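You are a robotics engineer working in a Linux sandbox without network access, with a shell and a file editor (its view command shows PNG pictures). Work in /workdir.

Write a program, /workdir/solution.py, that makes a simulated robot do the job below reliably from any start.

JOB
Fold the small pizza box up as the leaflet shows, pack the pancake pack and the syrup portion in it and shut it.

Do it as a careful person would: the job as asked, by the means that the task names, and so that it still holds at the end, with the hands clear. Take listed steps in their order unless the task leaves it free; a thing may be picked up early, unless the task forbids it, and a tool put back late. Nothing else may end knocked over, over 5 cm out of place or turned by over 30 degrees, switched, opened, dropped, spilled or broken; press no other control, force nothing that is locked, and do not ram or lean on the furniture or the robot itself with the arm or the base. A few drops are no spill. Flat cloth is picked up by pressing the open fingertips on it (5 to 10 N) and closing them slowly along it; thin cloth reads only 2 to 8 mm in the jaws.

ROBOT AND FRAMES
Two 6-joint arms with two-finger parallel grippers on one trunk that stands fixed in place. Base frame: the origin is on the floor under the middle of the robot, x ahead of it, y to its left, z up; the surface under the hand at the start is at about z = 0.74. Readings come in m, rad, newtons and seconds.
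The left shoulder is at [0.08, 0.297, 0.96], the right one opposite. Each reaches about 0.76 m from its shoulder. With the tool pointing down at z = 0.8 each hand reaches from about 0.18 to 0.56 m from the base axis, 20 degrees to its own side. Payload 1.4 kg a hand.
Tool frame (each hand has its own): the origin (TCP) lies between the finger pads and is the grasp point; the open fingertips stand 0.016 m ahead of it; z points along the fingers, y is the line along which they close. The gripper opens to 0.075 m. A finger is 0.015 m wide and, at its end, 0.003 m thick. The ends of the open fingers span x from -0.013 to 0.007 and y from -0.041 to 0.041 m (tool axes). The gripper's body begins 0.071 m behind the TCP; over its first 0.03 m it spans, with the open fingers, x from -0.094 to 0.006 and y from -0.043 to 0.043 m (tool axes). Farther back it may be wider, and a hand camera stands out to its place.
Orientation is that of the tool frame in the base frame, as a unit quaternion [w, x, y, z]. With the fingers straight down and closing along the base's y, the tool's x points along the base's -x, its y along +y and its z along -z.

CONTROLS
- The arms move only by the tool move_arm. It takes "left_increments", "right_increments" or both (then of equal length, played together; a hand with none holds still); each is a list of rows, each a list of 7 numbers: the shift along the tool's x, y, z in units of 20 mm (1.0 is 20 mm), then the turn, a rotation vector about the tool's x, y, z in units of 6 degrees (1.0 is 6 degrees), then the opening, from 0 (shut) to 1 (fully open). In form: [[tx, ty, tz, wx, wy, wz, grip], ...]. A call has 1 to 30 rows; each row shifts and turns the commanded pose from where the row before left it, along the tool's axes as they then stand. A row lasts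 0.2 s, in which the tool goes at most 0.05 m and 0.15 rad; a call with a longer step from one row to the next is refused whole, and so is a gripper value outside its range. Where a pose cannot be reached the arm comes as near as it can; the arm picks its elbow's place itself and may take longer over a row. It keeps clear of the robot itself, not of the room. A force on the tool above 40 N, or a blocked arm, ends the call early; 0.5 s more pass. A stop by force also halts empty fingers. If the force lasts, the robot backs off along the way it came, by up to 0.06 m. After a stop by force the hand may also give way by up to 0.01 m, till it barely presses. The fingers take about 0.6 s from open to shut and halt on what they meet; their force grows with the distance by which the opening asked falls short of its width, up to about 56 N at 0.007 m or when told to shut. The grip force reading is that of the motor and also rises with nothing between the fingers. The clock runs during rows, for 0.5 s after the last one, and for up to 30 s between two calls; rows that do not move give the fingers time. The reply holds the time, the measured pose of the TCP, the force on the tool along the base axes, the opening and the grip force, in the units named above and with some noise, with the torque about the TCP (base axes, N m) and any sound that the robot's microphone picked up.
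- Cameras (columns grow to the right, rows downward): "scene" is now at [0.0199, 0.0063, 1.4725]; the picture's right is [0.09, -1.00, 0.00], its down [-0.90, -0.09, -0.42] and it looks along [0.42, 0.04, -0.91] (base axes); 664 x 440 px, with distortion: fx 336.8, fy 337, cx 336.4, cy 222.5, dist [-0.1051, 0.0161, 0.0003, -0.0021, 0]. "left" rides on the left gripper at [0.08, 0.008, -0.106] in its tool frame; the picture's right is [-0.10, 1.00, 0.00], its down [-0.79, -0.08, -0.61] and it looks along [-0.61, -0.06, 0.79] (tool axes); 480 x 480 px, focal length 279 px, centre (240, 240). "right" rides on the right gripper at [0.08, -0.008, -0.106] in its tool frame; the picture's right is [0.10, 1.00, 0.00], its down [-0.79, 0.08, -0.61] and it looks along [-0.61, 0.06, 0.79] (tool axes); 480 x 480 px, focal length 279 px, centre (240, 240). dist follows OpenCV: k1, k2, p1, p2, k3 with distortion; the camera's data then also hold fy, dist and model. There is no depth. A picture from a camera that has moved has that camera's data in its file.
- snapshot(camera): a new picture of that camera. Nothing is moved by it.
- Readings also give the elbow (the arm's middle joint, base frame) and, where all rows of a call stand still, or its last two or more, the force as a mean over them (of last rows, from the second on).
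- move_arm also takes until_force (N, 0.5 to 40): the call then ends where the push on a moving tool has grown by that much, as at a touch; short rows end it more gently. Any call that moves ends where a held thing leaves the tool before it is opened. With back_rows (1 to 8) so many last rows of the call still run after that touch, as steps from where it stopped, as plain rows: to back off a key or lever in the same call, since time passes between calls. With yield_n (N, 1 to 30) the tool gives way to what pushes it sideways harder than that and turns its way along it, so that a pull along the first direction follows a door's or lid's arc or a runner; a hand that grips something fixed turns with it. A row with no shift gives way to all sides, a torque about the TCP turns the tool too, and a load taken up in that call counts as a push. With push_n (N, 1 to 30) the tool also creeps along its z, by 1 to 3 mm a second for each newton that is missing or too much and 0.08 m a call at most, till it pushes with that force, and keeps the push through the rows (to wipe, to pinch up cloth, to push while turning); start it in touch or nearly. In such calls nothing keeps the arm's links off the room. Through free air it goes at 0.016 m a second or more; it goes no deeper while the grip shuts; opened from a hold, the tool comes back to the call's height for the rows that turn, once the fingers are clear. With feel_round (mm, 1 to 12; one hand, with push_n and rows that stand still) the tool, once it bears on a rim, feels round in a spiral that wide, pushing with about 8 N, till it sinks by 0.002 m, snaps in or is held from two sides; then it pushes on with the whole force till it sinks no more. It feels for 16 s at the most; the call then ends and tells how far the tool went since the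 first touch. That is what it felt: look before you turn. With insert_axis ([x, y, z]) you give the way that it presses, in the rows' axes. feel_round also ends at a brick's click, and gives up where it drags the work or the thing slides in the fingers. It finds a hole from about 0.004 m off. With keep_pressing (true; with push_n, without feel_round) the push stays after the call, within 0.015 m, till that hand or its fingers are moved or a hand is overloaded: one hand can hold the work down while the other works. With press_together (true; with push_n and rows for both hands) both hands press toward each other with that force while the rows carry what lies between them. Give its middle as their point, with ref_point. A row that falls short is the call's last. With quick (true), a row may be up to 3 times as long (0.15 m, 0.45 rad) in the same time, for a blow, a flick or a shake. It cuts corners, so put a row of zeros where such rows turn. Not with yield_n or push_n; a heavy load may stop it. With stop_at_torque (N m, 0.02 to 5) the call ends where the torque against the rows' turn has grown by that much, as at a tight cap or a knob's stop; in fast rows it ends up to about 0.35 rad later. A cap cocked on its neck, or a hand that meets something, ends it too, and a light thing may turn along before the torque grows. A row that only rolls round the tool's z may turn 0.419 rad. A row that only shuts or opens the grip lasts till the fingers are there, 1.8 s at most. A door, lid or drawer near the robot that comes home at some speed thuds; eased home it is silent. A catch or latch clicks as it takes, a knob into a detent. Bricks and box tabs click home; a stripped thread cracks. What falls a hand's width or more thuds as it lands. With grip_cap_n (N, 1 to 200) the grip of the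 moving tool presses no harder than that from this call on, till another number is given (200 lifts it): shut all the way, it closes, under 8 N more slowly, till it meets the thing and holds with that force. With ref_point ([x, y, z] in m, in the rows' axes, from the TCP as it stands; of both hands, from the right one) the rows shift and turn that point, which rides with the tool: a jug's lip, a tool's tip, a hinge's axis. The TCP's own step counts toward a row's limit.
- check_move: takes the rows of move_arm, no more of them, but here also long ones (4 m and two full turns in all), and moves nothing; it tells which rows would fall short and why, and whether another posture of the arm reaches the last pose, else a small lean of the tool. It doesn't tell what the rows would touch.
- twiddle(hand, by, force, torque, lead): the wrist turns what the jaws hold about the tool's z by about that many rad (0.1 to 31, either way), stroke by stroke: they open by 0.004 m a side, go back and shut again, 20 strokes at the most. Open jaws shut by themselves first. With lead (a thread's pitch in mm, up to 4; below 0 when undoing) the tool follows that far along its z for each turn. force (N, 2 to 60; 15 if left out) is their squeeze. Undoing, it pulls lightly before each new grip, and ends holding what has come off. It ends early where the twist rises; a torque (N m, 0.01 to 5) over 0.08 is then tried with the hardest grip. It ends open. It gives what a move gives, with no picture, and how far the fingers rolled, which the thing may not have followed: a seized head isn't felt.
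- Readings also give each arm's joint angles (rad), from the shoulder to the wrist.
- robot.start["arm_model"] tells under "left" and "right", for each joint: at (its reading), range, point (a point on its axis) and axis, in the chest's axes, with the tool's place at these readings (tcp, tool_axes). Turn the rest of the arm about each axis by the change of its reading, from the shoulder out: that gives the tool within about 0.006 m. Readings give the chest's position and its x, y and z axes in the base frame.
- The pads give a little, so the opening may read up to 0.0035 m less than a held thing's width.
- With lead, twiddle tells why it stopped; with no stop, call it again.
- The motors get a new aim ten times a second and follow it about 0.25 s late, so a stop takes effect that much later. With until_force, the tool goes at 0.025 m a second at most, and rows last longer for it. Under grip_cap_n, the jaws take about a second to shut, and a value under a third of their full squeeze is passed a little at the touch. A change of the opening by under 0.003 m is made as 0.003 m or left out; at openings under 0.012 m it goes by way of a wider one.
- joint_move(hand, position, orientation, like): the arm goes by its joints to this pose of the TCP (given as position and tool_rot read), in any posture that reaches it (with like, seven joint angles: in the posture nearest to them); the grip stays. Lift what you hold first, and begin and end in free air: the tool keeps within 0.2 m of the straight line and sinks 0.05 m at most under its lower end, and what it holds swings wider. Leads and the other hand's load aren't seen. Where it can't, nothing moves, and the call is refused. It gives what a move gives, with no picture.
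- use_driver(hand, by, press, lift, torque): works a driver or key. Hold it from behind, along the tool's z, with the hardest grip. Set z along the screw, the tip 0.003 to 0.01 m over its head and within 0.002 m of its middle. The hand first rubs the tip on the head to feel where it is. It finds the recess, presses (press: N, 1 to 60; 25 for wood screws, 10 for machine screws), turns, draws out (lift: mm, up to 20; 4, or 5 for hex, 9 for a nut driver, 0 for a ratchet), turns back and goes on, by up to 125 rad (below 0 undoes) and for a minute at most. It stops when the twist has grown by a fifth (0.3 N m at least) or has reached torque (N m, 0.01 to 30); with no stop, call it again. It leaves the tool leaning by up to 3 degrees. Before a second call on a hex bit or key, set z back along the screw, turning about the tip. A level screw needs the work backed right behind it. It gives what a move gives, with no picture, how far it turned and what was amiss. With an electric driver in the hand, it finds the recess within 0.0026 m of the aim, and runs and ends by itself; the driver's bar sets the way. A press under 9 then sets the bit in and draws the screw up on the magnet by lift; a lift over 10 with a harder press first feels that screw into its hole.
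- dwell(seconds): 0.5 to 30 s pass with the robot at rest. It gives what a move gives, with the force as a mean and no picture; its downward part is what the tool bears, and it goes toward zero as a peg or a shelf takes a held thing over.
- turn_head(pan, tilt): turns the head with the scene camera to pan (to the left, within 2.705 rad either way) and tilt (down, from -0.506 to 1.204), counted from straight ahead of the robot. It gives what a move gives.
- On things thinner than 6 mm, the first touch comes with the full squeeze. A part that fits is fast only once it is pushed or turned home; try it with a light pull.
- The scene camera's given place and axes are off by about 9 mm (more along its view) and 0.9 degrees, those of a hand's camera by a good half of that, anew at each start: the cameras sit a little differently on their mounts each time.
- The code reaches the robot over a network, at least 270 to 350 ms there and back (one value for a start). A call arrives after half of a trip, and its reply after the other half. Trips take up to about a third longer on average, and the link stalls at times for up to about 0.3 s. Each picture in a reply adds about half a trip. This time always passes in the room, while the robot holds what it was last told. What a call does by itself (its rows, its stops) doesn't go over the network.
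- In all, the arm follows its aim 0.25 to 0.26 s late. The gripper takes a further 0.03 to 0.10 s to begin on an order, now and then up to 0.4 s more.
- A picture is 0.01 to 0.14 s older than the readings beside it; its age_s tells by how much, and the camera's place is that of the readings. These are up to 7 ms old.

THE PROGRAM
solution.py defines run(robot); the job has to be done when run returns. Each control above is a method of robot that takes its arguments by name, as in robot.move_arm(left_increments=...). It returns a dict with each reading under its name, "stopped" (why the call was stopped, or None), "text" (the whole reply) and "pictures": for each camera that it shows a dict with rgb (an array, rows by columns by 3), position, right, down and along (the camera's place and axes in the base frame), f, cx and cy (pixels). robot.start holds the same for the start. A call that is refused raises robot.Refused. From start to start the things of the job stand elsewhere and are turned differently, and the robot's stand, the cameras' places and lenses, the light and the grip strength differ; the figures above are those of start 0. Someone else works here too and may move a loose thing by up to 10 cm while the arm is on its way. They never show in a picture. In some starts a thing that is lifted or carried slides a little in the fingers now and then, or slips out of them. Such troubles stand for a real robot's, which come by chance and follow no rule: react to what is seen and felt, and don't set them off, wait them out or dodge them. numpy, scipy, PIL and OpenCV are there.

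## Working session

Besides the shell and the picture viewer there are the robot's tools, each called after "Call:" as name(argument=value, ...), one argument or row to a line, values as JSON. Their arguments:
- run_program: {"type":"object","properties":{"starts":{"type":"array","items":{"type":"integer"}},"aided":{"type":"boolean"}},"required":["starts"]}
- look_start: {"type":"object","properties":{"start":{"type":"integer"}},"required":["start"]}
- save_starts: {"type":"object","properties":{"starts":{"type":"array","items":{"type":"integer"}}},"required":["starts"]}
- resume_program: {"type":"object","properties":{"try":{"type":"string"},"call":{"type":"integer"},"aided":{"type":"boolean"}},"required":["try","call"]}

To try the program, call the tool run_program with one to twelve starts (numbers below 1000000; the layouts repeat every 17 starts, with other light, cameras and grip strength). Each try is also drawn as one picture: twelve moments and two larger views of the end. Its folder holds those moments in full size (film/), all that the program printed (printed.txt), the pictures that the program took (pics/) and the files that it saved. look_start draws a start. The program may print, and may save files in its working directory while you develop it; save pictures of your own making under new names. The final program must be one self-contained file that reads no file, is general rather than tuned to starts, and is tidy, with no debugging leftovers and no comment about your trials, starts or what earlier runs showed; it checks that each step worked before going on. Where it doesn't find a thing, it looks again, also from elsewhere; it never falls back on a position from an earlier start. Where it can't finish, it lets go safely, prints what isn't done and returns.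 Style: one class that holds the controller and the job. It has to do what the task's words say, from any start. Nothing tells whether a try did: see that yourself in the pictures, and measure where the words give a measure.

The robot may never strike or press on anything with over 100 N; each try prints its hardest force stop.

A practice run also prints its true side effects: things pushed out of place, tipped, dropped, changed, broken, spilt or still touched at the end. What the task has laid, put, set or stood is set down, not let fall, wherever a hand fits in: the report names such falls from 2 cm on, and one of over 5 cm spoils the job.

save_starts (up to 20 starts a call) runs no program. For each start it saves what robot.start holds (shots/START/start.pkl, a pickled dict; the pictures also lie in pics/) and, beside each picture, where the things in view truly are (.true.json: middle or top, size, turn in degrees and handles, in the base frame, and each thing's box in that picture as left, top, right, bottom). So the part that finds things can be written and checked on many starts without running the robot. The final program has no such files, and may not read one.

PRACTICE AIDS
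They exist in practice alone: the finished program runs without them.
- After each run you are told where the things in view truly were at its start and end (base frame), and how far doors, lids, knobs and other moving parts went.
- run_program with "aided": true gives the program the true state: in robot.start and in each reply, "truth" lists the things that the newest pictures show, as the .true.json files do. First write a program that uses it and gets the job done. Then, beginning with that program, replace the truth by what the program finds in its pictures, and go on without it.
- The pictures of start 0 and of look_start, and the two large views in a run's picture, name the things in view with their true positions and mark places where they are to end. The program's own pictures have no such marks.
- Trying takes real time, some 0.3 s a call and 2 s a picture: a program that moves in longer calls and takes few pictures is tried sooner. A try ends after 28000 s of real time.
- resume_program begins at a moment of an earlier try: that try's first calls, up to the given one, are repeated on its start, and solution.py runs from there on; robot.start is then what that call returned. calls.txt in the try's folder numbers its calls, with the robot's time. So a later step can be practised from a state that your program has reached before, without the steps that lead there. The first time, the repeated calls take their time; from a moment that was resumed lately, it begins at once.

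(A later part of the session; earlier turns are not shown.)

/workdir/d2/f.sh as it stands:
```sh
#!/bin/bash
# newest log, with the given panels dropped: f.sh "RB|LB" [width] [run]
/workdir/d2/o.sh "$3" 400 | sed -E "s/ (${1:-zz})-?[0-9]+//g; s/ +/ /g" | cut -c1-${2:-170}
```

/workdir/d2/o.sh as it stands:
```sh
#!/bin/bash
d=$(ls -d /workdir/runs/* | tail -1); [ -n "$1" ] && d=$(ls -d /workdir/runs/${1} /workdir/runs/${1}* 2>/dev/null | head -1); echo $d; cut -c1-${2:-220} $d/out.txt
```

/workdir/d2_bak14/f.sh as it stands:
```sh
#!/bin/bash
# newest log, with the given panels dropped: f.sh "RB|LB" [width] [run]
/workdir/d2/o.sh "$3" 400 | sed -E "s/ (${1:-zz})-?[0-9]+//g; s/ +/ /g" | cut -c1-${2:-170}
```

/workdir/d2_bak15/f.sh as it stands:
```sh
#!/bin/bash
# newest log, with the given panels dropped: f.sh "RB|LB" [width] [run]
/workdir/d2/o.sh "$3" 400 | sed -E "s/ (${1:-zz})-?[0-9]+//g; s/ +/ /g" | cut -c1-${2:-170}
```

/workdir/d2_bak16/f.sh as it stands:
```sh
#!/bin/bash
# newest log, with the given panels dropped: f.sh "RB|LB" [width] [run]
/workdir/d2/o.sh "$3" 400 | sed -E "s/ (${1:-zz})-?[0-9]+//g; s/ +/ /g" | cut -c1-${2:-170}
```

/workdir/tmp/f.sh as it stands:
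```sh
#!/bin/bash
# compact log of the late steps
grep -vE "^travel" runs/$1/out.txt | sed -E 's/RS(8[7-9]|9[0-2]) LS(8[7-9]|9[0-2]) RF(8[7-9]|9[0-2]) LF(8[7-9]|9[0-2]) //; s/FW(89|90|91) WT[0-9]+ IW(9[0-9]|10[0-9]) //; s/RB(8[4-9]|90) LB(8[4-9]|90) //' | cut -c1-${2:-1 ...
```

```bash
cd /workdir; for s in 6 7 8; do echo "#### $s"; tmp/f.sh 122_start$s 170 | sed -n '/== shutting/,$p' | grep -v "^stop\|^lip\|^near"; done
```

```text
#### 6
  # == shutting the lid 457
  # choose -7
  # route 3 12
  tight {'arms': 3}
  tight {'arms': -15}
take[462] l[2 -82 33] e[2 1 3] F[-1 0 0] w9/30 | box[468 73] y152 BW28 LID-2 RW69 LW69 FL51  
  # route -30 22
  tight {'arms': -29}
  # MISHAP the way is blocked
  tight {'arms': -14}
  # route 6 12
   see[470] box[468 73] y152 BW28 LID-2 RW69 LW69 FL51 sh0.98 ERR RW+5
   see[473] box[468 73] y152 BW28 LID-2 RW69 LW69 FL51 sh0.99 ERR RW+5
take[474] l[0 -83 30] e[0 0 0] F[0 0 0] w9/29 | box[468 74] y152 BW28 RW69 LW69 FL51  
   see[478] box[468 74] y152 BW28 RW69 LW69 FL51 sh0.99 ERR RW+5
rise[481] r[-64 22 167] e[2 -1 2] F[-3 -3 1] w75/0 | box[468 74] y152 BW90 LID23 RW69 LW69 FL51  
   see[485] box[474 86] y156 BW90 LID18 RW69 LW69 FL51 sh1.00 
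wings[491] r[-38 22 165] e[-1 -1 0] F[5 1 0] w68/2 l[54 15 164] e[-2 -8 -1] F[-6 0 2] w47/1 | box[483 103] y153 BW90 LID21 RW114 LW105 FL51  
wings[492] r[-31 -22 128] e[5 -1 5] F[1 -2 -2] w68/1 l[48 -28 129] e[-8 -7 5] F[-2 0 -1] w47/1 | box[482 105] y153 BW90 LID44 RW119 LW114 FL51  
wings[493] r[-25 -35 102] e[12 -2 2] F[3 0 -1] w68/1 l[49 -40 106] e[-7 -7 7] F[-2 1 0] w47/2 | box[481 104] y153 BW90 LID56 RW119 LW120 FL51  
wings[494] r[-58 -14 141] e[2 0 -7] F[-1 -1 0] w75/0 l[89 -18 138] e[3 0 -3] F[1 0 2] w75/0 | box[482 105] y152 BW85 LID41 RW73 LW72 FL51  
   see[497] box[482 105] y152 BW85 LID42 RW70 LW71 FL51 sh0.99 ERR  MOVED19
  # MISHAP a wing is outside
   see[502] box[490 97] y158 BW76 LID26 RW70 LW69 FL51 sh0.98 
take[506] l[-1 -82 31] e[-1 1 1] F[0 0 -1] w9/30 | box[490 98] y158 BW44 LID26 RW70 LW69 FL51  
rise[512] r[-68 19 173] e[-2 -4 9] F[0 0 0] w75/0 | box[490 98] y158 BW78 LID41 RW70 LW69 FL51  
   see[516] box[490 98] y158 BW78 LID39 RW70 LW69 FL51 sh0.98 
wings[522] r[-34 23 162] e[2 0 -3] F[2 -3 1] w68/2 l[54 15 163] e[-2 -9 -1] F[-3 0 0] w47/2 | box[492 101] y154 BW79 LID41 RW116 LW110 FL51  
wings[523] r[-31 -22 127] e[5 -1 4] F[2 -2 0] w68/1 l[50 -28 128] e[-6 -7 4] F[-2 1 0] w47/2 | box[489 102] y154 BW88 LID53 RW117 LW112 FL51  
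wings[524] r[-26 -35 102] e[11 -1 3] F[1 -3 -1] w68/1 l[50 -41 106] e[-6 -8 6] F[-3 0 -2] w47/1 | box[488 101] y154 BW90 LID61 RW117 LW117 FL51  
wings[525] r[-59 -14 144] e[1 0 -4] F[-2 -2 1] w75/0 l[85 -20 139] e[0 -3 -1] F[-1 -1 0] w75/0 | box[488 101] y153 BW89 LID51 RW86 LW86 FL51  
   see[528] box[488 101] y153 BW89 LID51 RW86 LW86 FL51 sh0.98 
shut[539] r[-2 87 32] e[-2 -6 4] F[-1 -5 0] w75/0 l[1 -44 58] e[1 2 0] F[-3 3 -2] w60/1 | box[490 106] y153 BW90 LID83 RW88 LW86 FL111  
shut[540] r[0 93 28] e[0 0 0] F[-1 -1 1] w75/0 l[2 -51 58] e[2 4 -2] F[1 0 -2] w75/0 | box[492 110] y153 BW90 LID87 RW88 LW86 FL93  
shut[541] r[-1 131 88] e[-1 -2 0] F[0 1 1] w75/0 l[2 -55 106] e[2 1 -5] F[1 0 1] w75/0 | box[492 110] y153 BW90 LID87 RW88 LW86 FL92  
   see[544] box[492 110] y153 BW90 LID87 RW88 LW86 FL92 sh0.99 
   see[548] box[492 110] y153 BW90 LID87 RW88 LW88 FL92 sh0.99 ERR BW+6 LID-7
press[549] l[2 -79 48] e[2 -1 -8] F[3 0 -18] | box[492 110] y153 BW90 LID90 RW88 LW88 FL89  
   see[553] box[492 110] y153 BW90 LID90 RW88 LW88 FL89 sh0.99 
END robot 1383 s, real 1524 s, cpu 271 s, calls 553
#### 7
  # == shutting the lid 592
   see[596] box[353 182] y177 BW26 LID-2 RW67 LW64 FL62 sh0.89 ERR LB-5
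take[597] l[1 -82 31] e[1 1 1] F[-1 0 0] w9/27 | box[353 182] y177 BW27 LID-2 RW67 LW64 FL62  
  # choose -3
  # route -13 22
  tight {'r table': 3, 'arms': -13}
  # MISHAP the way is blocked
  tight {'arms': -4}
   see[606] box[353 182] y177 BW27 LID-2 RW67 LW64 FL62 sh0.99 ERR LB-5
   see[609] box[353 182] y177 BW27 LID-2 RW67 LW64 FL62 sh0.99 ERR LB-5
take[610] l[1 -83 29] e[1 0 -1] F[0 -1 1] w9/28 | box[353 184] y177 BW27 LID-2 RW67 LW64 FL62  
  # choose 2
  tight {'r table': 2}
   see[615] box[353 184] y177 BW27 LID-2 RW67 LW64 FL62 sh0.99 ERR LB-5
  tight {'r table': 3}
rise[618] r[-65 21 164] e[1 -2 0] F[3 2 0] w75/0 | box[353 184] y177 BW90 LID23 RW67 LW64 FL62  
   see[622] box[354 199] y-180 BW90 LID16 RW67 LW64 FL62 sh0.99 ERR  MOVED13
  # choose 0
  tight {'r reach': -25}
wings[628] r[-39 31 163] e[-3 8 -2] F[2 -2 -1] w68/2 l[57 13 163] e[2 -10 -2] F[-3 1 -1] w47/2 | box[352 213] y-180 BW90 LID26 RW114 LW64 FL62  
  tight {'r reach': -39}
wings[629] r[-18 -17 143] e[18 4 19] F[2 -3 -3] w68/1 l[46 -29 129] e[-9 -8 5] F[0 0 -1] w47/1 | box[362 233] y-169 BW90 LID42 RW111 LW62 FL62  
  # MISHAP the lid has caught
  tight {'r reach': -56}
  # route -11 22
  tight {'r reach': -56, 'r joints': 4}
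   see[635] box[369 261] y-171 BW43 LID19 RW67 LW60 FL62 sh0.88 ERR  MOVED65
take[639] l[1 -83 29] e[1 0 -1] F[0 -1 0] w9/26 | box[369 262] y-171 BW43 LID19 RW67 LW60 FL62  
  # place -333 -> 20 cost 2 [ 1 -2 -3]
slide[640] l[3 -85 28] e[3 -2 -2] F[0 -1 -3] w9/27 | box[390 215] y166 BW43 LID19 RW67 LW60 FL62  
  # choose 6
rise[648] r[-64 21 166] e[2 -2 2] F[-3 -3 0] w75/1 | box[390 215] y166 BW84 LID31 RW67 LW60 FL62  
   see[652] box[390 215] y166 BW84 LID31 RW67 LW60 FL62 sh0.99 
wings[658] r[-42 23 162] e[-6 0 -3] F[7 1 -1] w68/2 l[55 16 163] e[-1 -7 -2] F[-5 0 1] w47/2 | box[390 217] y164 BW87 LID33 RW114 LW87 FL62  
wings[659] r[-37 -22 126] e[0 -1 2] F[-1 -6 -1] w68/1 l[56 -28 121] e[1 -7 -3] F[-3 0 0] w47/2 | box[385 221] y165 BW90 LID54 RW117 LW91 FL62  
wings[660] r[-35 -35 105] e[1 -2 6] F[2 -2 -2] w68/1 l[57 -39 97] e[1 -6 -3] F[-3 1 0] w47/1 | box[383 223] y166 BW90 LID65 RW118 LW91 FL62  
wings[661] r[-59 -13 141] e[0 1 -7] F[-2 -2 -1] w75/0 l[88 -17 138] e[2 1 -3] F[0 0 2] w75/0 | box[382 223] y165 BW90 LID65 RW87 LW87 FL62  
   see[664] box[382 223] y165 BW90 LID65 RW87 LW87 FL62 sh0.96 
shut[675] r[-1 86 34] e[-1 -7 6] F[0 -5 0] w75/0 l[3 -40 59] e[3 6 1] F[1 5 -2] w60/1 | box[383 228] y165 BW90 LID81 RW88 LW87 FL119  
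shut[676] r[-1 92 30] e[-1 -1 2] F[0 0 -1] w75/0 l[2 -41 70] e[2 15 9] F[-1 3 -12] w75/1 r[5 0 0] | box[384 235] y164 t2 z0.744 BW87 LID82 RW88 LW87 FL108  
shut[677] r[0 133 88] e[0 0 0] F[0 2 0] w75/0 l[2 -54 108] e[2 2 -2] F[0 0 0] w75/0 | box[384 236] y164 BW87 LID79 RW87 LW87 FL92  
   see[680] box[384 236] y164 BW87 LID79 RW87 LW87 FL92 sh0.95 
  # MISHAP the flap is outside
   see[685] box[384 236] y164 BW87 LID79 RW87 LW87 FL92 sh1.00 
reopen[689] l[0 -110 90] e[0 2 0] F[-1 -2 -1] | box[378 213] y166 BW86 LID79 RW87 LW87 FL89  
   see[691] box[378 213] y166 BW86 LID79 RW87 LW87 FL89 sh0.97 ERR  MOVED22
shut[702] r[-1 87 34] e[-1 -6 6] F[0 -3 0] w75/0 l[6 -39 58] e[6 6 0] F[0 3 -1] w60/2 | box[381 220] y166 BW88 LID84 RW88 LW87 FL118  
shut[703] r[-1 92 31] e[-1 -1 3] F[0 0 -1] w75/0 l[5 -52 60] e[5 4 -1] F[1 0 -2] w75/0 | box[382 226] y166 BW89 LID88 RW88 LW87 FL92  
shut[704] r[-1 132 89] e[-1 -1 1] F[1 3 1] w75/0 l[3 -54 109] e[3 2 -1] F[0 0 2] w75/0 | box[382 226] y166 BW89 LID88 RW88 LW87 FL92  
   see[707] box[382 226] y166 BW89 LID88 RW88 LW87 FL92 sh1.00 
   see[711] box[382 226] y166 BW89 LID88 RW88 LW88 FL92 sh1.00 ERR LID-5
press[712] l[3 -80 51] e[3 -2 -5] F[2 -1 -17] | box[382 226] y166 BW90 LID90 RW88 LW88 FL88  
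   see[716] box[382 226] y166 BW90 LID90 RW88 LW88 FL88 sh0.99 
END robot 1900 s, real 1885 s, cpu 328 s, calls 716
#### 8
  # == shutting the lid 414
  # choose -37
  # MISHAP there is no room
   see[416] box[452 64] y167 BW28 RW64 LW70 FL57 sh0.99 ERR RW+5
   see[419] box[452 64] y167 BW28 RW64 LW70 FL57 sh0.99 ERR RW+5
take[420] l[-1 -82 30] e[-1 1 0] F[1 -1 0] w9/29 | box[452 65] y167 BW29 RW64 LW70 FL57  
rise[427] r[-68 21 171] e[-2 -2 6] F[0 0 0] w75/0 | box[452 65] y167 BW90 LID22 RW64 LW70 FL56  
   see[431] box[455 79] y170 BW90 LID16 RW64 LW70 FL56 sh0.98 
  tight {'r reach': -26, 'r joints': 1}
wings[437] r[-47 26 156] e[-11 3 -9] F[3 -2 0] w68/2 r[-2 3 -1] l[60 11 161] e[4 -12 -3] F[-6 2 0] w47/2 | box[453 101] y169 BW90 LID24 RW118 LW75 FL56  
  tight {'r reach': -36}
wings[438] r[-19 -12 92] e[17 9 -31] F[1 1 3] w68/1 r[4 -4 0] l[43 -22 135] e[-13 -1 11] F[-2 0 0] w45/2 r[0 3 1] | box[449 122] y-178 BW90 LID33 RW140 LW75 FL56  
  # MISHAP the lid has caught
  tight {'r reach': -42}
  # route -12 18
  tight {'r reach': -42}
   see[444] box[419 183] y-151 BW43 LID20 RW76 LW70 FL56 sh0.85 ERR  MOVED112
take[448] l[1 -83 31] e[1 0 1] F[1 1 0] w9/33 | box[419 183] y-151 BW43 LID14 RW75 LW70 FL56  
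  # place -628 -> 20 cost 2 [-1  0 -5]
slide[449] l[-1 -82 30] e[-1 1 0] F[1 1 -3] w9/33 | box[402 185] y171 BW42 LID14 RW75 LW70 FL56  
  # choose 6
rise[457] r[-69 18 175] e[-3 -5 11] F[0 0 0] w75/0 | box[402 185] y171 BW88 LID25 RW75 LW70 FL56  
   see[461] box[401 187] y171 BW86 LID25 RW75 LW70 FL56 sh0.88 ERR LW-13 FL+11
   see[465] box[401 187] y171 BW86 LID25 RW75 LW70 FL56 sh0.92 ERR LW-8
wings[467] r[-43 17 181] e[-7 -6 16] F[7 2 -3] w68/2 r[-3 2 0] l[52 16 164] e[-4 -7 0] F[-5 1 1] w47/2 | box[401 198] y171 BW89 LID26 RW122 LW85 FL56  
  # MISHAP the lid has caught
  tight {'r reach': -1}
  tight {'r reach': -1}
   see[474] box[384 209] y175 BW41 LID14 RW75 LW67 FL50 sh0.94 ERR  MOVED28
take[478] l[0 -83 30] e[0 0 0] F[1 0 0] w9/29 | box[384 210] y175 BW41 LID13 RW75 LW67 FL50  
  # place -37 -> 20 cost 0 [ 0  0 -1]
slide[479] l[1 -83 30] e[1 0 0] F[-1 0 -2] w9/29 | box[385 211] y168 BW41 LID13 RW75 LW67 FL50  
  # choose 7
rise[487] r[-66 22 165] e[1 -1 1] F[-4 -4 1] w75/0 | box[384 211] y168 BW88 LID25 RW75 LW67 FL50  
   see[491] box[384 211] y168 BW89 LID25 RW75 LW67 FL50 sh0.97 
wings[497] r[-41 23 162] e[-4 0 -2] F[4 0 0] w68/2 l[53 16 164] e[-3 -7 0] F[-4 0 -1] w47/1 | box[386 212] y166 BW90 LID28 RW118 LW100 FL50  
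wings[498] r[-32 -24 131] e[4 -3 8] F[4 3 0] w68/1 l[47 -28 129] e[-9 -7 6] F[-3 0 -1] w47/1 | box[380 222] y167 BW90 LID48 RW129 LW104 FL50  
wings[499] r[-26 -35 102] e[10 -2 3] F[4 0 0] w68/1 l[46 -39 107] e[-9 -6 8] F[-2 0 0] w47/2 | box[380 221] y167 BW90 LID58 RW130 LW111 FL50  
wings[500] r[-60 -14 144] e[-1 0 -4] F[2 2 0] w75/0 l[86 -18 139] e[1 0 -2] F[0 1 2] w75/0 | box[378 221] y167 BW90 LID50 RW86 LW86 FL50  
   see[503] box[378 221] y167 BW90 LID50 RW86 LW86 FL50 sh1.00 
shut[514] r[-3 86 34] e[-3 -7 6] F[0 -5 0] w75/0 l[0 -40 60] e[0 5 2] F[0 3 -3] w60/2 | box[379 226] y167 BW90 LID80 RW88 LW86 FL118  
shut[515] r[-2 91 31] e[-2 -2 3] F[0 0 0] w75/0 l[1 -46 66] e[1 10 5] F[-1 1 -9] w75/1 r[4 0 0] | box[380 233] y166 BW87 LID85 RW88 LW86 FL100  
shut[516] r[-2 132 88] e[-2 -1 0] F[1 1 0] w75/0 l[1 -54 108] e[1 2 -2] F[0 0 1] w75/0 | box[380 233] y166 BW87 LID85 RW88 LW86 FL92  
   see[519] box[380 233] y166 BW87 LID85 RW88 LW86 FL92 sh0.95 
press[524] l[-1 -79 62] e[-1 -1 6] F[-2 0 -26] | box[380 233] y166 BW87 LID89 RW88 LW88 FL89  
   see[528] box[380 233] y166 BW87 LID89 RW88 LW88 FL90 sh0.98 
END robot 1260 s, real 1443 s, cpu 242 s, calls 528
```

```bash
cd /workdir; ls runs/122_start8 | head -20; for s in 7 8; do echo "#### $s"; tmp/f.sh 122_start$s 170 | sed -n '/== packing the pan/,/== shutting/p' | cut -c1-150; done
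```

```text
calls.txt
film
film.png
log.pkl
out.txt
pics
printed.txt
solution.py
#### 7
  # == packing the pancake pack 524
   see[527] box[364 186] y-175 BW30 RW67 LW64 FL62 sh0.97 ERR LB-5
  # found pan [-119 -284 0] sT0.38 sB0.21 lT0.02 lB0.23 rT0.21 rB0.17 sT0.54 sB0.27 lT0.24 lB0.22 sT0.65 sB0.26 lT0.25 lB0.19 err3
  # place -156 -> -10 cost 1 [-2  0 -1]
slide[536] l[24 10 87] e[17 -5 -6] F[1 0 0] w75/0 r[-1 -4 0] | box[350 184] y-175 BW26 LID-3 RW67 LW64 FL62  
   see[538] box[350 184] y-175 BW26 LID-3 RW67 LW64 FL62 sh0.98 ERR LB-5 MOVED26
  # place -107 -> 1 cost 1 [ 1 -1 -1]
slide[539] l[32 13 90] e[-3 4 -3] F[-1 1 0] w75/0 | box[350 184] y-175 BW26 LID-3 RW67 LW64 FL62  
   see[541] box[350 184] y-175 BW26 LID-3 RW67 LW64 FL62 sh0.99 ERR LB-5 MOVED31
  # place -106 -> 2 cost 1 [ 1 -1 -1]
slide[542] l[14 34 90] e[-4 4 -3] F[-1 0 0] w75/0 | box[350 184] y-175 BW26 LID-3 RW67 LW64 FL62  
   see[544] box[350 184] y-175 BW26 LID-3 RW67 LW64 FL62 sh0.99 ERR LB-5 MOVED32
  # place -106 -> 3 cost 1 [ 1 -1 -1]
slide[545] l[0 57 90] e[-3 4 -3] F[1 1 -1] w75/0 | box[350 184] y-175 BW26 LID-3 RW67 LW64 FL62  
   see[547] box[350 184] y-175 BW26 LID-3 RW67 LW64 FL62 sh0.98 ERR LB-5 MOVED32
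   see[551] box[350 184] y-175 BW26 LID-3 RW67 LW64 FL62 sh0.99 ERR LB-5
take[552] l[-128 -285 7] e[1 1 1] F[1 0 0] w52/6 | box[350 184] y-175 BW26 LID-3 RW67 LW64 FL62  
carry[553] l[-127 -284 87] e[3 2 -4] F[0 0 1] w52/7 | box[350 184] y-175 BW26 LID-3 RW67 LW64 FL62  
   see[557] box[350 184] y-175 BW26 LID-3 RW67 LW64 FL62 sh1.00 ERR LB-5 pan313
carry[558] l[-24 6 9] e[4 0 0] F[1 0 -2] w52/7 | box[350 184] y-175 BW26 LID-3 RW67 LW64 FL62  
leave[559] l[-24 6 102] e[4 0 -2] F[1 0 2] w62/0 | box[350 184] y-175 BW26 LID-3 RW67 LW64 FL62  
   see[561] box[350 184] y-175 BW26 LID-3 RW67 LW64 FL62 sh0.95 ERR LB-5
  # inbox pan [-26 10 0] sT0.26 sB0.57 lT0.18 lB0.80 err1
  # == packing the syrup portion 561
   see[563] box[350 184] y-175 BW26 LID-3 RW67 LW64 FL62 sh0.99 ERR LB-5
  # found syr [73 492 0] sT0.74 sB0.24 lT0.14 lB0.33 err3
  # place -107 -> 1 cost 0 [ 0  0 -1]
   see[568] box[350 184] y-175 BW26 LID-3 RW67 LW64 FL62 sh0.96 ERR LB-5
drag[569] r[81 9 34] e[-1 -1 2] F[0 1 0] w2/56 | box[352 184] y-175 BW26 LID-2 RW67 LW64 FL62  
slide[570] r[80 9 34] e[-2 -1 1] F[2 2 -4] w2/56 | box[354 183] y177 BW26 LID-2 RW67 LW64 FL62  
   see[574] box[354 183] y176 BW26 LID-2 RW67 LW64 FL62 sh0.90 
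   see[579] box[354 183] y176 BW26 LID-2 RW67 LW64 FL62 sh0.99 ERR LB-5
take[580] r[6 494 7] e[-1 -1 1] F[1 -1 0] w47/7 | box[354 183] y176 BW26 LID-2 RW67 LW64 FL62  
carry[581] r[6 495 91] e[0 -1 0] F[0 1 1] w47/7 | box[354 183] y176 BW26 LID-2 RW67 LW64 FL62  
   see[587] box[354 183] y176 BW26 LID-2 RW67 LW64 FL62 sh0.89 ERR LB-5 syr488
carry[588] r[37 7 18] e[-1 1 9] F[1 1 -5] w47/6 | box[354 183] y176 BW26 LID-2 RW67 LW64 FL62  
leave[589] r[34 9 105] e[-4 3 1] F[0 0 1] w58/0 | box[353 182] y177 BW26 LID-2 RW67 LW64 FL62  
   see[592] box[353 182] y177 BW26 LID-2 RW67 LW64 FL62 sh0.89 ERR LB-5
  # inbox syr [37 4 0] sT0.26 sB0.25 lT0.27 lB0.23 rT0.15 rB0.72 err2
  # == shutting the lid 592
#### 8
  # == packing the pancake pack 382
  # found pan [37 -202 0] sT0.65 sB0.19 lT0.08 lB0.23 rT0.24 rB0.18 err4
take[391] l[35 -203 6] e[-1 -1 0] F[-1 1 1] w52/6 | box[452 64] y167 BW28 RW64 LW70 FL57  
carry[392] l[37 -202 85] e[1 1 -6] F[2 0 1] w52/6 | box[452 64] y167 BW28 RW64 LW70 FL57  
   see[395] box[452 64] y167 BW28 RW64 LW70 FL57 sh0.99 ERR  pan213
carry[396] l[-24 3 8] e[4 -3 -1] F[2 0 -3] w52/6 | box[452 64] y167 BW28 RW64 LW70 FL57  
leave[397] l[-28 5 101] e[0 -1 -3] F[-1 0 0] w62/0 | box[452 64] y167 BW28 RW64 LW70 FL57  
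  # inbox pan [-25 4 0] sT0.28 sB0.68 lT0.22 lB0.82 err5
  # == packing the syrup portion 399
  # found syr [-173 401 0] sT0.82 sB0.23 lT0.21 lB0.30 err2
take[406] r[-173 403 6] e[1 1 0] F[0 1 0] w47/7 | box[452 64] y167 BW28 RW64 LW70 FL57  
carry[407] r[-170 404 87] e[3 2 -4] F[-2 0 2] w47/7 | box[452 64] y167 BW28 RW64 LW70 FL57  
   see[410] box[452 64] y167 BW28 RW64 LW70 FL57 sh0.99 ERR  syr448
carry[411] r[40 10 7] e[2 4 -2] F[-1 -1 -1] w47/7 | box[452 64] y167 BW28 RW64 LW70 FL57  
leave[412] r[37 7 104] e[-1 1 0] F[-1 0 1] w58/0 | box[452 64] y167 BW28 RW64 LW70 FL57  
  # inbox syr [41 9 0] sT0.31 sB0.38 rT0.21 rB0.75 err2
  # == shutting the lid 414
```

```bash
cd /workdir; ls runs/122_start8/pics | tail -30 | tr '\n' ' '; ls runs/122_start7/pics | tail -50 | tr '\n' ' '; cat d2/m.py; cat runs/122_start8/printed.txt
```

```text
524_left.json 524_left.png 525_right.json 525_right.png 527_scene.json 527_scene.png 528_left.json 528_left.png 529_right.json 529_right.png 532_scene.json 532_scene.png 533_left.json 533_left.png 534_right.json 534_right.png 539_scene.json 539_scene.png 540_left.json 540_left.png 541_right.json 541_right.png 544_scene.json 544_scene.png 545_left.json 545_left.png 549_scene.json 549_scene.png 550_left.json 550_left.png 698_scene.json 698_scene.png 699_left.json 699_left.png 700_right.json 700_right.png 705_scene.json 705_scene.png 706_left.json 706_left.png 707_right.json 707_right.png 711_scene.json 711_scene.png 712_left.json 712_left.png 714_scene.json 714_scene.png 715_left.json 715_left.png 717_scene.json 717_scene.png 718_left.json 718_left.png 720_scene.json 720_scene.png 721_left.json 721_left.png 722_right.json 722_right.png 725_scene.json 725_scene.png 726_left.json 726_left.png 727_right.json 727_right.png 732_scene.json 732_scene.png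 733_left.json 733_left.png 734_right.json 734_right.png 737_scene.json 737_scene.png 738_left.json 738_left.png 742_scene.json 742_scene.png 743_left.json 743_left.png import sys,glob,cv2,numpy as np
# montage of a run's pictures: m.py run [pattern] [cols] [height]
d=sorted(glob.glob(f'/workdir/runs/{sys.argv[1]}*'))[-1]; pats=(sys.argv[2] if len(sys.argv)>2 else '').split(',')
fs=[f for f in sorted(glob.glob(d+'/pics/*.png')) if any(p in f.split('/')[-1] for p in pats)]; cols=int(sys.argv[3]) if len(sys.argv)>3 else 4; H=int(sys.argv[4]) if len(sys.argv)>4 else 360
ims=[]
for f in fs:
    im=cv2.imread(f)
    if im.shape[1]>500: im=im[20:400,140:520]
    im=cv2.resize(im,(H,H),interpolation=cv2.INTER_CUBIC if H>im.shape[0] else cv2.INTER_AREA); cv2.putText(im,f.split('/')[-1][:-4],(4,14),0,.5,(0,255,255),1); ims.append(im)
ims+=[0*ims[0]]*(-len(ims)%cols)
cv2.imwrite('/workdir/tmp/a.png',np.vstack([np.hstack(ims[i:i+cols]) for i in range(0,len(ims),cols)]))
locking the front wall: there is no room
locking the front wall: there is no room
locking the front wall: there is no room
locking the front wall: there is no room
raising the back wall: a hand was stopped
raising the back wall: a hand was stopped
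raising the back wall: a hand was stopped
shutting the lid: there is no room
shutting the lid: the lid has caught
shutting the lid: the lid has caught
```

```bash
cd /workdir; ls runs/122_start8/pics/*png | sed 's/.*\///' | awk -F_ '$1>=500' | tr '\n' ' '; python3 d2/m.py 122_start8 501_,502_,503_,517_,518_,519_,527_,528_ 4 380
```

```text
502_scene.png 503_left.png 505_scene.png 506_left.png 507_right.png 511_scene.png 512_left.png 513_right.png 515_scene.png 516_left.png 517_right.png 523_scene.png 524_left.png 525_right.png 527_scene.png 528_left.png 529_right.png 532_scene.png 533_left.png 534_right.png 539_scene.png 540_left.png 541_right.png 544_scene.png 545_left.png 549_scene.png 550_left.png 
```

View /workdir/tmp/a.png

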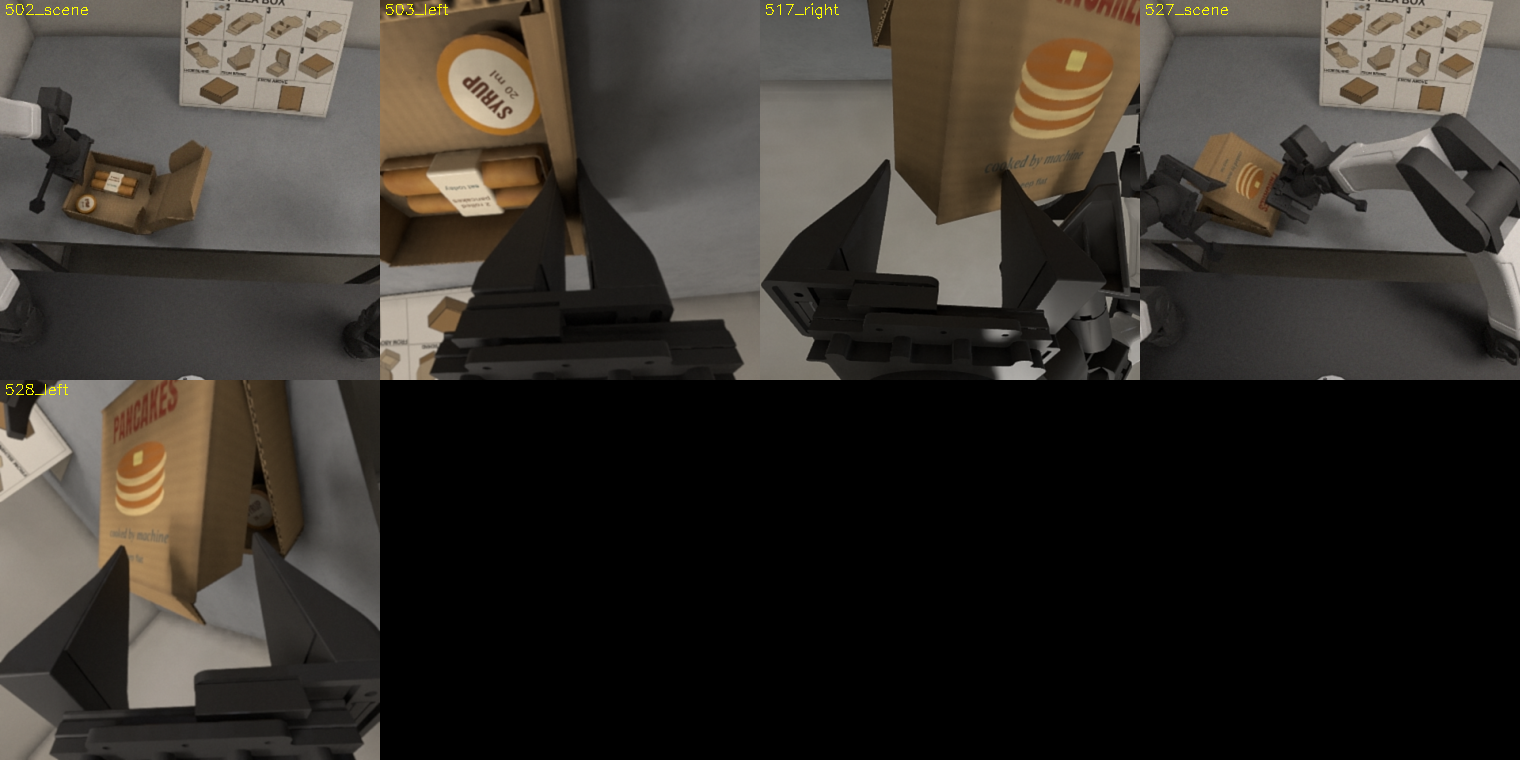

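```bash
cd /workdir; for s in 9 10; do echo "#### $s"; tmp/f.sh 122_start$s 170 | sed -n '/== shutting/,$p' | grep -v "^stop\|^lip" | head -42; done
```

```text
#### 9
  # == shutting the lid 432
   see[436] box[435 129] y165 BW28 LID-2 RW69 LW69 FL52 sh0.91 ERR LB-5
take[437] l[0 -84 29] e[0 -1 -1] F[0 0 0] w9/32 | box[436 132] y165 BW28 LID-2 RW69 LW69 FL52  
  # choose -3
  # route -13 26
  tight {'arms': -12}
  # MISHAP the way is blocked
  tight {'arms': -3}
   see[445] box[436 132] y165 BW28 LID-2 RW69 LW69 FL52 sh1.00 
   see[448] box[436 132] y165 BW28 LID-2 RW69 LW69 FL52 sh0.99 ERR LB-5
take[449] l[0 -83 31] e[0 0 1] F[0 0 0] w9/32 | box[436 135] y165 BW28 LID-2 RW69 LW69 FL52  
   see[454] box[436 135] y165 BW28 LID-2 RW69 LW69 FL52 sh1.00 ERR LB-5
rise[457] r[-64 24 157] e[2 1 -8] F[1 -1 0] w75/0 | box[436 135] y165 BW90 LID22 RW69 LW69 FL51  
   see[461] box[440 149] y169 BW90 LID15 RW69 LW69 FL51 sh0.99 ERR  MOVED12
near[466] l[69 24 163] e[-2 4 0] F[0 -1 0] w75/0 | box[440 149] y169 BW90 LID22 RW69 LW69 FL51  
  tight {'r reach': -44}
wings[467] r[-34 34 163] e[3 11 -2] F[7 1 -1] w68/2 l[59 14 161] e[3 -9 -3] F[-5 1 1] w47/2 | box[436 161] y162 BW90 LID24 RW123 LW90 FL51  
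  tight {'r reach': -60}
wings[468] r[-29 -12 127] e[7 9 4] F[4 0 -2] w68/1 l[57 -29 120] e[1 -8 -3] F[-3 0 0] w47/2 | box[428 162] y163 BW90 LID51 RW126 LW95 FL51  
  tight {'r reach': -45}
wings[469] r[-27 -29 103] e[9 5 3] F[1 -3 -2] w68/1 l[58 -39 96] e[2 -6 -4] F[-3 1 -1] w47/2 | box[427 163] y165 BW90 LID63 RW127 LW96 FL51  
  tight {'r reach': -69}
wings[470] r[-42 1 140] e[17 15 -8] F[0 0 1] w75/0 l[88 -18 139] e[3 0 -2] F[1 -1 2] w75/1 | box[414 192] y179 BW81 LID43 RW79 LW70 FL51  
  # MISHAP the lid has caught
  tight {'r reach': -103}
  # route -13 21
  tight {'r reach': -103}
   see[480] box[389 310] y-179 BW42 LID27 RW68 LW69 FL52 sh0.80 ERR  MOVED167
take[485] l[-1 -83 32] e[-1 0 2] F[0 1 -1] w9/31 | box[388 310] y-179 BW42 LID27 RW68 LW69 FL52  
  # choose -335
  # MISHAP there is no room
   see[489] box[388 310] y-179 BW42 LID27 RW68 LW69 FL52 sh0.96 
take[493] l[-1 -84 31] e[-1 -1 1] F[-1 0 0] w9/31 | box[388 310] y-179 BW42 LID27 RW68 LW69 FL52  
  # choose -333
  # MISHAP there is no room
   see[497] box[388 310] y-179 BW42 LID27 RW68 LW69 FL52 sh0.97 
take[501] l[0 -84 32] e[0 -1 2] F[0 0 0] w9/32 | box[388 311] y-179 BW42 LID27 RW68 LW69 FL51  
  # choose -332
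  # MISHAP there is no room
   see[505] box[388 311] y-179 BW42 LID27 RW68 LW69 FL51 sh0.96 ERR RW+5
UNFINISHED shutting the lid failed again and again
END robot 1264 s, real 1441 s, cpu 257 s, calls 505
#### 10
  # == shutting the lid 426
  # choose -38
  # MISHAP there is no room
   see[429] box[355 143] y180 BW26 LID-2 RW64 LW64 FL63 sh0.92 ERR RW+8 LW-5
   see[432] box[355 143] y180 BW26 LID-2 RW64 LW64 FL63 sh0.97 ERR LW-5
take[433] l[0 -84 30] e[0 -1 0] F[-1 -1 0] w9/30 | box[355 146] y180 BW26 LID-2 RW64 LW64 FL63  
shove[439] r[-1 83 51] e[-1 -7 9] F[-1 -4 0] r[-3 1 1] | box[355 151] y179 BW90 RW63 LW64 FL63  
   see[443] box[355 151] y180 BW90 RW63 LW64 FL62 sh0.98 
  # place 2 -> 20 cost 1 [ 2  0 -2]
slide[445] l[-1 -79 29] e[-1 -3 -1] F[-2 -1 -3] w9/20 | box[394 147] y164 BW35 RW63 LW64 FL62  
  # choose 7
rise[454] r[-65 23 160] e[1 0 -4] F[-3 -3 1] w75/0 | box[394 147] y164 BW90 LID22 RW63 LW64 FL62  
   see[458] box[397 161] y168 BW90 LID16 RW63 LW64 FL62 sh0.99 ERR  d[-1 0] y-1.2
near[463] l[70 22 166] e[-1 1 3] F[-1 0 0] w75/0 | box[398 161] y168 BW90 LID24 RW63 LW64 FL62  
wings[464] r[-43 25 160] e[-7 2 -5] F[1 -2 0] w68/2 l[54 12 164] e[-1 -11 0] F[-5 0 -1] w47/2 r[-2 0 3] | box[402 179] y169 BW90 LID25 RW112 LW64 FL62  
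wings[465] r[-38 -25 134] e[-2 -4 11] F[2 -3 -2] w68/1 l[51 -30 126] e[-5 -9 3] F[-3 0 -1] w47/0 | box[399 199] y177 BW90 LID42 RW123 LW63 FL62  
wings[466] r[-40 -37 115] e[-4 -4 16] F[3 -2 -2] w68/1 r[-3 2 1] l[39 -39 116] e[-16 -5 17] F[-4 -2 -4] w47/2 r[-1 4 1] | box[398 215] y-175 BW90 LID43 RW136 LW60 FL62  
  # MISHAP the lid has caught
  # route -20 22
   see[474] box[342 334] y-142 BW44 LID20 RW74 LW58 FL62 sh-0.66 ERR lost
   see[477] box[342 334] y-142 BW44 LID20 RW74 LW58 FL62 sh0.85 ERR LW-15 MOVED182
   see[480] box[342 334] y-142 BW44 LID20 RW74 LW58 FL62 sh0.98 ERR LW-10
take[481] l[1 -85 30] e[1 -2 0] F[-1 0 0] w9/16 | box[341 335] y-142 BW44 LID20 RW74 LW58 FL62  
  # choose -856
  # MISHAP there is no room
   see[485] box[341 335] y-142 BW44 LID20 RW74 LW58 FL62 sh0.98 
take[489] l[1 -84 31] e[1 -1 1] F[-1 0 0] w9/31 | box[340 336] y-142 BW44 LID20 RW74 LW58 FL62  
  # choose -855
  # MISHAP there is no room
   see[493] box[340 336] y-142 BW44 LID20 RW74 LW58 FL62 sh0.99 
take[497] l[0 -85 29] e[0 -2 -1] F[0 0 0] w9/16 | box[338 338] y-142 BW43 LID20 RW74 LW58 FL62  
  # choose -856
  # MISHAP there is no room
   see[501] box[338 338] y-142 BW43 LID20 RW74 LW58 FL62 sh0.99 
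UNFINISHED shutting the lid failed again and again
END robot 1256 s, real 1429 s, cpu 269 s, calls 501
```

```bash
cd /workdir; echo "### 0"; tmp/f.sh 122_start0 190 | sed -n '/== locking/,$p' | head -30;  echo "### 8"; tmp/f.sh 122_start8 190 | sed -n '/== locking/,/== folding the first wing/p' 
```

```text
### 0
  # == locking the front wall 174
plant[180] l[2 -161 1] e[2 -4 1] F[0 4 -20] w64/9 | box[376 -19] y-179 RS72 LS72 RF68 LF67 RB68 LB68  
roll[182] l[-2 -161 45] e[-2 -1 0] F[0 0 1] w75/0 | box[376 -26] y-179 RS72 LS72 RF68 LF67 RB68 LB68 IW18  
   see[185] box[376 -26] y-179 RS72 LS72 RF68 LF67 RB68 LB68 IW18 sh1.00 
hold[190] r[1 75 4] e[1 3 1] F[0 1 -20] | box[376 -26] y-179 RS72 LS72 RF68 LF67 RB68 LB68 IW18  
take[195] l[0 -162 33] e[0 -2 0] F[-1 0 -5] w2/56 | box[376 -26] y-179 RS72 LS72 RF68 LF67 RB68 LB68 WT11 IW47  
rise[196] l[-2 -71 92] e[-2 -3 3] F[1 0 1] w2/56 | box[376 -26] y-178 t1 z0.742 RS66 LS66 RF86 LF86 RB68 LB68 FW83 WT5 IW30  
   see[201] box[376 -26] y-178 RS66 LS66 RF68 LF68 RB68 LB68 FW40 IW24 sh0.99 
  # choose -27
  # MISHAP there is no room
   see[205] box[376 -26] y-178 RS66 LS66 RF68 LF68 RB68 LB68 FW40 IW24 sh1.00 
  # choose -25
  # MISHAP there is no room
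   see[207] box[376 -26] y-178 RS66 LS66 RF68 LF68 RB68 LB68 FW40 IW24 sh1.00 
  # choose -24
  # MISHAP there is no room
   see[209] box[376 -26] y-178 RS66 LS66 RF68 LF68 RB68 LB68 FW40 IW24 sh0.99 
  # choose -24
  # MISHAP there is no room
   see[211] box[376 -26] y-178 RS66 LS66 RF68 LF68 RB68 LB68 FW40 IW24 sh1.00 
  # choose -24
  # MISHAP there is no room
   see[213] box[376 -26] y-178 RS66 LS66 RF68 LF68 RB68 LB68 FW40 IW24 sh1.00 
UNFINISHED locking the front wall failed again and again
END robot 570 s, real 715 s, cpu 125 s, calls 213
### 8
  # == locking the front wall 170
plant[176] l[2 -160 2] e[2 -3 1] F[-1 6 -22] w64/11 | box[372 -5] y-174 RS71 LS73 RF68 LF68 RB68 LB68  
roll[178] l[1 -160 45] e[1 -1 -1] F[0 0 1] w75/0 | box[373 -10] y-174 RS71 LS73 RF68 LF68 RB68 LB68 IW17  
   see[181] box[373 -10] y-174 RS71 LS73 RF68 LF68 RB68 LB68 IW17 sh1.00 
hold[186] r[1 73 3] e[1 1 0] F[0 -1 -20] | box[373 -9] y-174 RS71 LS73 RF68 LF68 RB68 LB68 IW17  
take[191] l[2 -160 31] e[2 -1 -2] F[1 1 -1] w2/59 | box[373 -9] y-174 RS71 LS73 RF68 LF68 RB68 LB68 WT11 IW48  
rise[192] l[2 -72 88] e[2 -4 -1] F[1 2 0] w2/59 | box[372 -9] y-173 RS66 LS67 RF87 LF87 RB68 LB68 FW85 WT5 IW28  
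   see[197] box[372 -9] y-173 RS66 LS67 RF68 LF68 RB68 LB68 FW41 IW24 sh0.99 
  # choose -51
  # MISHAP there is no room
   see[201] box[372 -9] y-173 RS66 LS67 RF68 LF68 RB68 LB68 FW41 IW24 sh0.99 
  # choose -50
  # MISHAP there is no room
   see[203] box[372 -9] y-173 RS66 LS67 RF68 LF68 RB68 LB68 FW41 IW24 sh1.00 
  # choose -52
  # MISHAP there is no room
   see[205] box[372 -9] y-173 RS66 LS67 RF68 LF68 RB68 LB68 FW41 IW24 sh1.00 
  # choose -52
  # MISHAP there is no room
   see[207] box[372 -9] y-173 RS66 LS67 RF68 LF68 RB68 LB68 FW41 IW24 sh0.99 
  # place -88 -> 20 cost 2 [ 2  1 -3]
  # choose 1
  tight {'l plate': -1}
drag[212] l[95 -8 31] e[1 2 1] F[0 1 -1] w2/59 | box[373 -9] y-173 RS66 LS67 RF68 LF68 RB68 LB68 FW41 IW24  
slide[213] l[91 -8 30] e[-3 2 0] F[0 -2 -3] w2/59 | box[417 17] y163 RS65 LS67 RF68 LF68 RB68 LB68 FW41 IW24  
   see[216] box[417 17] y163 RS65 LS67 RF68 LF68 RB68 LB68 FW41 IW24 sh0.94 
hold[221] r[-80 52 26] e[2 2 -7] F[1 1 -11] w2/59 | box[418 18] y163 RS65 LS89 RF68 LF85 RB68 LB68 FW36 IW24  
push[226] l[81 -66 64] e[6 3 -2] F[0 2 -1] w75/0 | box[418 18] y163 RS64 LS89 RF95 LF90 RB68 LB68 FW90 WT5 IW31  
over[227] l[81 -60 23] e[7 -5 -6] F[2 -3 -2] w70/0 | box[422 20] y161 RB68 LB68 FW87 WT78 IW66  
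over[228] l[41 -80 30] e[2 4 0] F[1 -1 -1] w40/0 | box[423 22] y161 RB68 LB68 FW86 WT69 IW70  
take[229] l[43 -85 27] e[4 -3 15] F[-6 1 -19] w9/59 | box[423 18] y162 RB68 LB68  
  # place -76 -> 20 cost 2 [-2 -3  0]
slide[235] l[31 -78 27] e[-16 1 15] F[0 2 -9] w9/20 r[0 3 0] | box[407 -63] y165 t1 z0.742 RB68 LB68  
   see[238] box[407 -63] y165 t1 z0.742 RB68 LB68 sh0.91 ERR  MOVED23
seat[243] r[-55 -83 52] e[0 0 -3] F[-3 -2 -7] | box[407 -64] y165 t1 z0.742 RB68 LB68  
  tight {'r strain': 3}
seat[244] r[-54 -81 45] e[1 2 -10] F[2 1 -23] | box[407 -64] y165 t1 z0.742 RB68 LB68  
nip[245] l[57 -79 20] e[-11 1 8] F[2 0 -3] w9/32 | box[407 -64] y166 t1 z0.742 RB68 LB68 [('heard', 'click, click')] 
   see[250] box[403 -62] y167 RB68 LB68 sh0.90 
  # == keeping the back ears in 250
  # == raising the back wall 250
  # place 8 -> 20 cost 1 [1 1 0]
drag[255] r[82 8 32] e[0 -2 0] F[1 0 0] w2/59 | box[405 -63] y166 RB68 LB68  
slide[256] r[81 9 32] e[-1 -1 0] F[0 -1 -3] w2/59 | box[426 -40] y166 RB68 LB68  
   see[259] box[426 -40] y166 RB68 LB68 sh0.96 
plant[263] r[1 315 1] e[1 3 0] F[1 -5 -20] w61/12 | box[425 -43] y166 RB68 LB68  
roll[265] r[0 318 42] e[0 1 -3] F[1 0 0] w72/0 | box[427 -34] y166 RB68 LB68 FL17  
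   see[267] box[427 -34] y166 RB68 LB68 FL17 sh0.97 
plant[269] r[0 315 1] e[0 3 0] F[1 -7 -21] w60/13 | box[426 -37] y166 RB68 LB67 FL17  
roll[271] r[0 317 44] e[0 0 -2] F[1 -1 1] w71/0 | box[428 -27] y166 RB68 LB67 FL25  
   see[273] box[428 -27] y166 RB68 LB67 FL25 sh0.98 
take[275] r[-4 321 18] e[-4 9 -2] F[0 -1 -2] w52/0 | box[430 -22] y166 RB68 LB67 FL26  stopped in row 10 (right hand): the force on the tool passed its limit
  # MISHAP a hand was stopped
   see[281] box[436 -16] y166 RB68 LB67 FL27 sh0.99 ERR  MOVED13
take[285] r[-3 319 18] e[-3 6 -2] F[-1 1 -1] w52/0 | box[438 -7] y166 RB68 LB67 FL27  stopped in row 10 (right hand): the force on the tool passed its limit
  # MISHAP a hand was stopped
   see[291] box[440 0] y166 RB68 LB67 FL27 sh0.97 ERR  MOVED15
take[295] r[-2 324 18] e[-2 11 -2] F[-1 0 0] w53/0 | box[440 0] y166 RB68 LB67 FL27  stopped in row 10 (right hand): the force on the tool passed its limit
  # MISHAP a hand was stopped
   see[301] box[443 9] y167 RB68 LB67 FL27 sh1.00 
take[305] r[-1 313 21] e[-1 0 0] F[0 0 -2] w6/10 | box[443 21] y167 RB68 LB67 FL43  
tuck[312] l[1 69 3] e[1 -4 0] F[0 0 -15] w68/0 | box[443 21] y167 RB143 LB146 FL43  
first[313] r[1 151 237] e[1 -1 0] F[-2 -2 5] w2/59 | box[443 20] y167 RB143 LB146 BW69 LID8 FL-6  
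first[314] r[0 281 150] e[0 -1 4] F[-2 0 0] w2/59 | box[443 19] y167 RB143 LB146 BW34 LID2 FL10  
   see[319] box[446 33] y167 BW21 FL11 sh0.99 ERR LB-5 MOVED12
   see[323] box[446 33] y167 BW21 FL11 sh0.99 ERR LB-5
take[324] l[1 -83 31] e[1 0 1] F[0 0 -1] w9/30 | box[446 34] y167 BW21 FL11  
shove[330] r[-3 81 53] e[-3 -8 11] F[0 -6 0] r[-3 1 1] | box[450 42] y168 BW90 FL11  
   see[334] box[450 42] y168 BW90 FL8 sh0.97 
shove[337] r[-3 85 53] e[-3 -5 11] F[-2 -7 -3] r[-3 1 1] | box[452 46] y168 BW90 FL8  
   see[341] box[451 45] y168 BW90 FL9 sh1.00 
  # == folding the first wing 341
```

```bash
cd /workdir; grep -n "force on the tool" runs/122_*/out.txt | cut -c1-260; grep -n "blocked" runs/122_*/out.txt | grep -v MISHAP | cut -c1-220; sed -n 275,281p runs/122_start8/calls.txt | cut -c1-400
```

```text
runs/122_start1/out.txt:68:take[203] l[-2 -174 16] e[-2 -15 -16] F[-2 2 -4] w53/0 | box[302 -16] y175 RS72 LS63 RF67 LF84 RB67 LB67 WT2 IW18  stopped in row 10 (left hand): the force on the tool passed its limit 
runs/122_start7/out.txt:12:take[60] l[111 0 9] e[17 0 -25] F[0 -1 0] w35/0 | box[428 91] y-171 RS23  stopped in row 11 (left hand): the force on the tool passed its limit 
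runs/122_start8/out.txt:105:take[275] r[-4 321 18] e[-4 9 -2] F[0 -1 -2] w52/0 | box[430 -22] y166 RS89 LS89 RF90 LF90 RB68 LB67 FW89 WT86 IW93 FL26  stopped in row 10 (right hand): the force on the tool passed its limit
runs/122_start8/out.txt:108:take[285] r[-3 319 18] e[-3 6 -2] F[-1 1 -1] w52/0 | box[438 -7] y166 RS89 LS89 RF90 LF90 RB68 LB67 FW89 WT86 IW93 FL27  stopped in row 10 (right hand): the force on the tool passed its limit
runs/122_start8/out.txt:111:take[295] r[-2 324 18] e[-2 11 -2] F[-1 0 0] w53/0 | box[440 0] y166 RS89 LS89 RF90 LF90 RB68 LB67 FW89 WT86 IW93 FL27  stopped in row 10 (right hand): the force on the tool passed its limit
275 700.2 s move_arm
276 703.4 s move_arm
277 704.4 s move_arm
278 705.4 s joint_move
279 709.0 s move_arm
280 709.3 s snapshot
281 709.8 s snapshot
```

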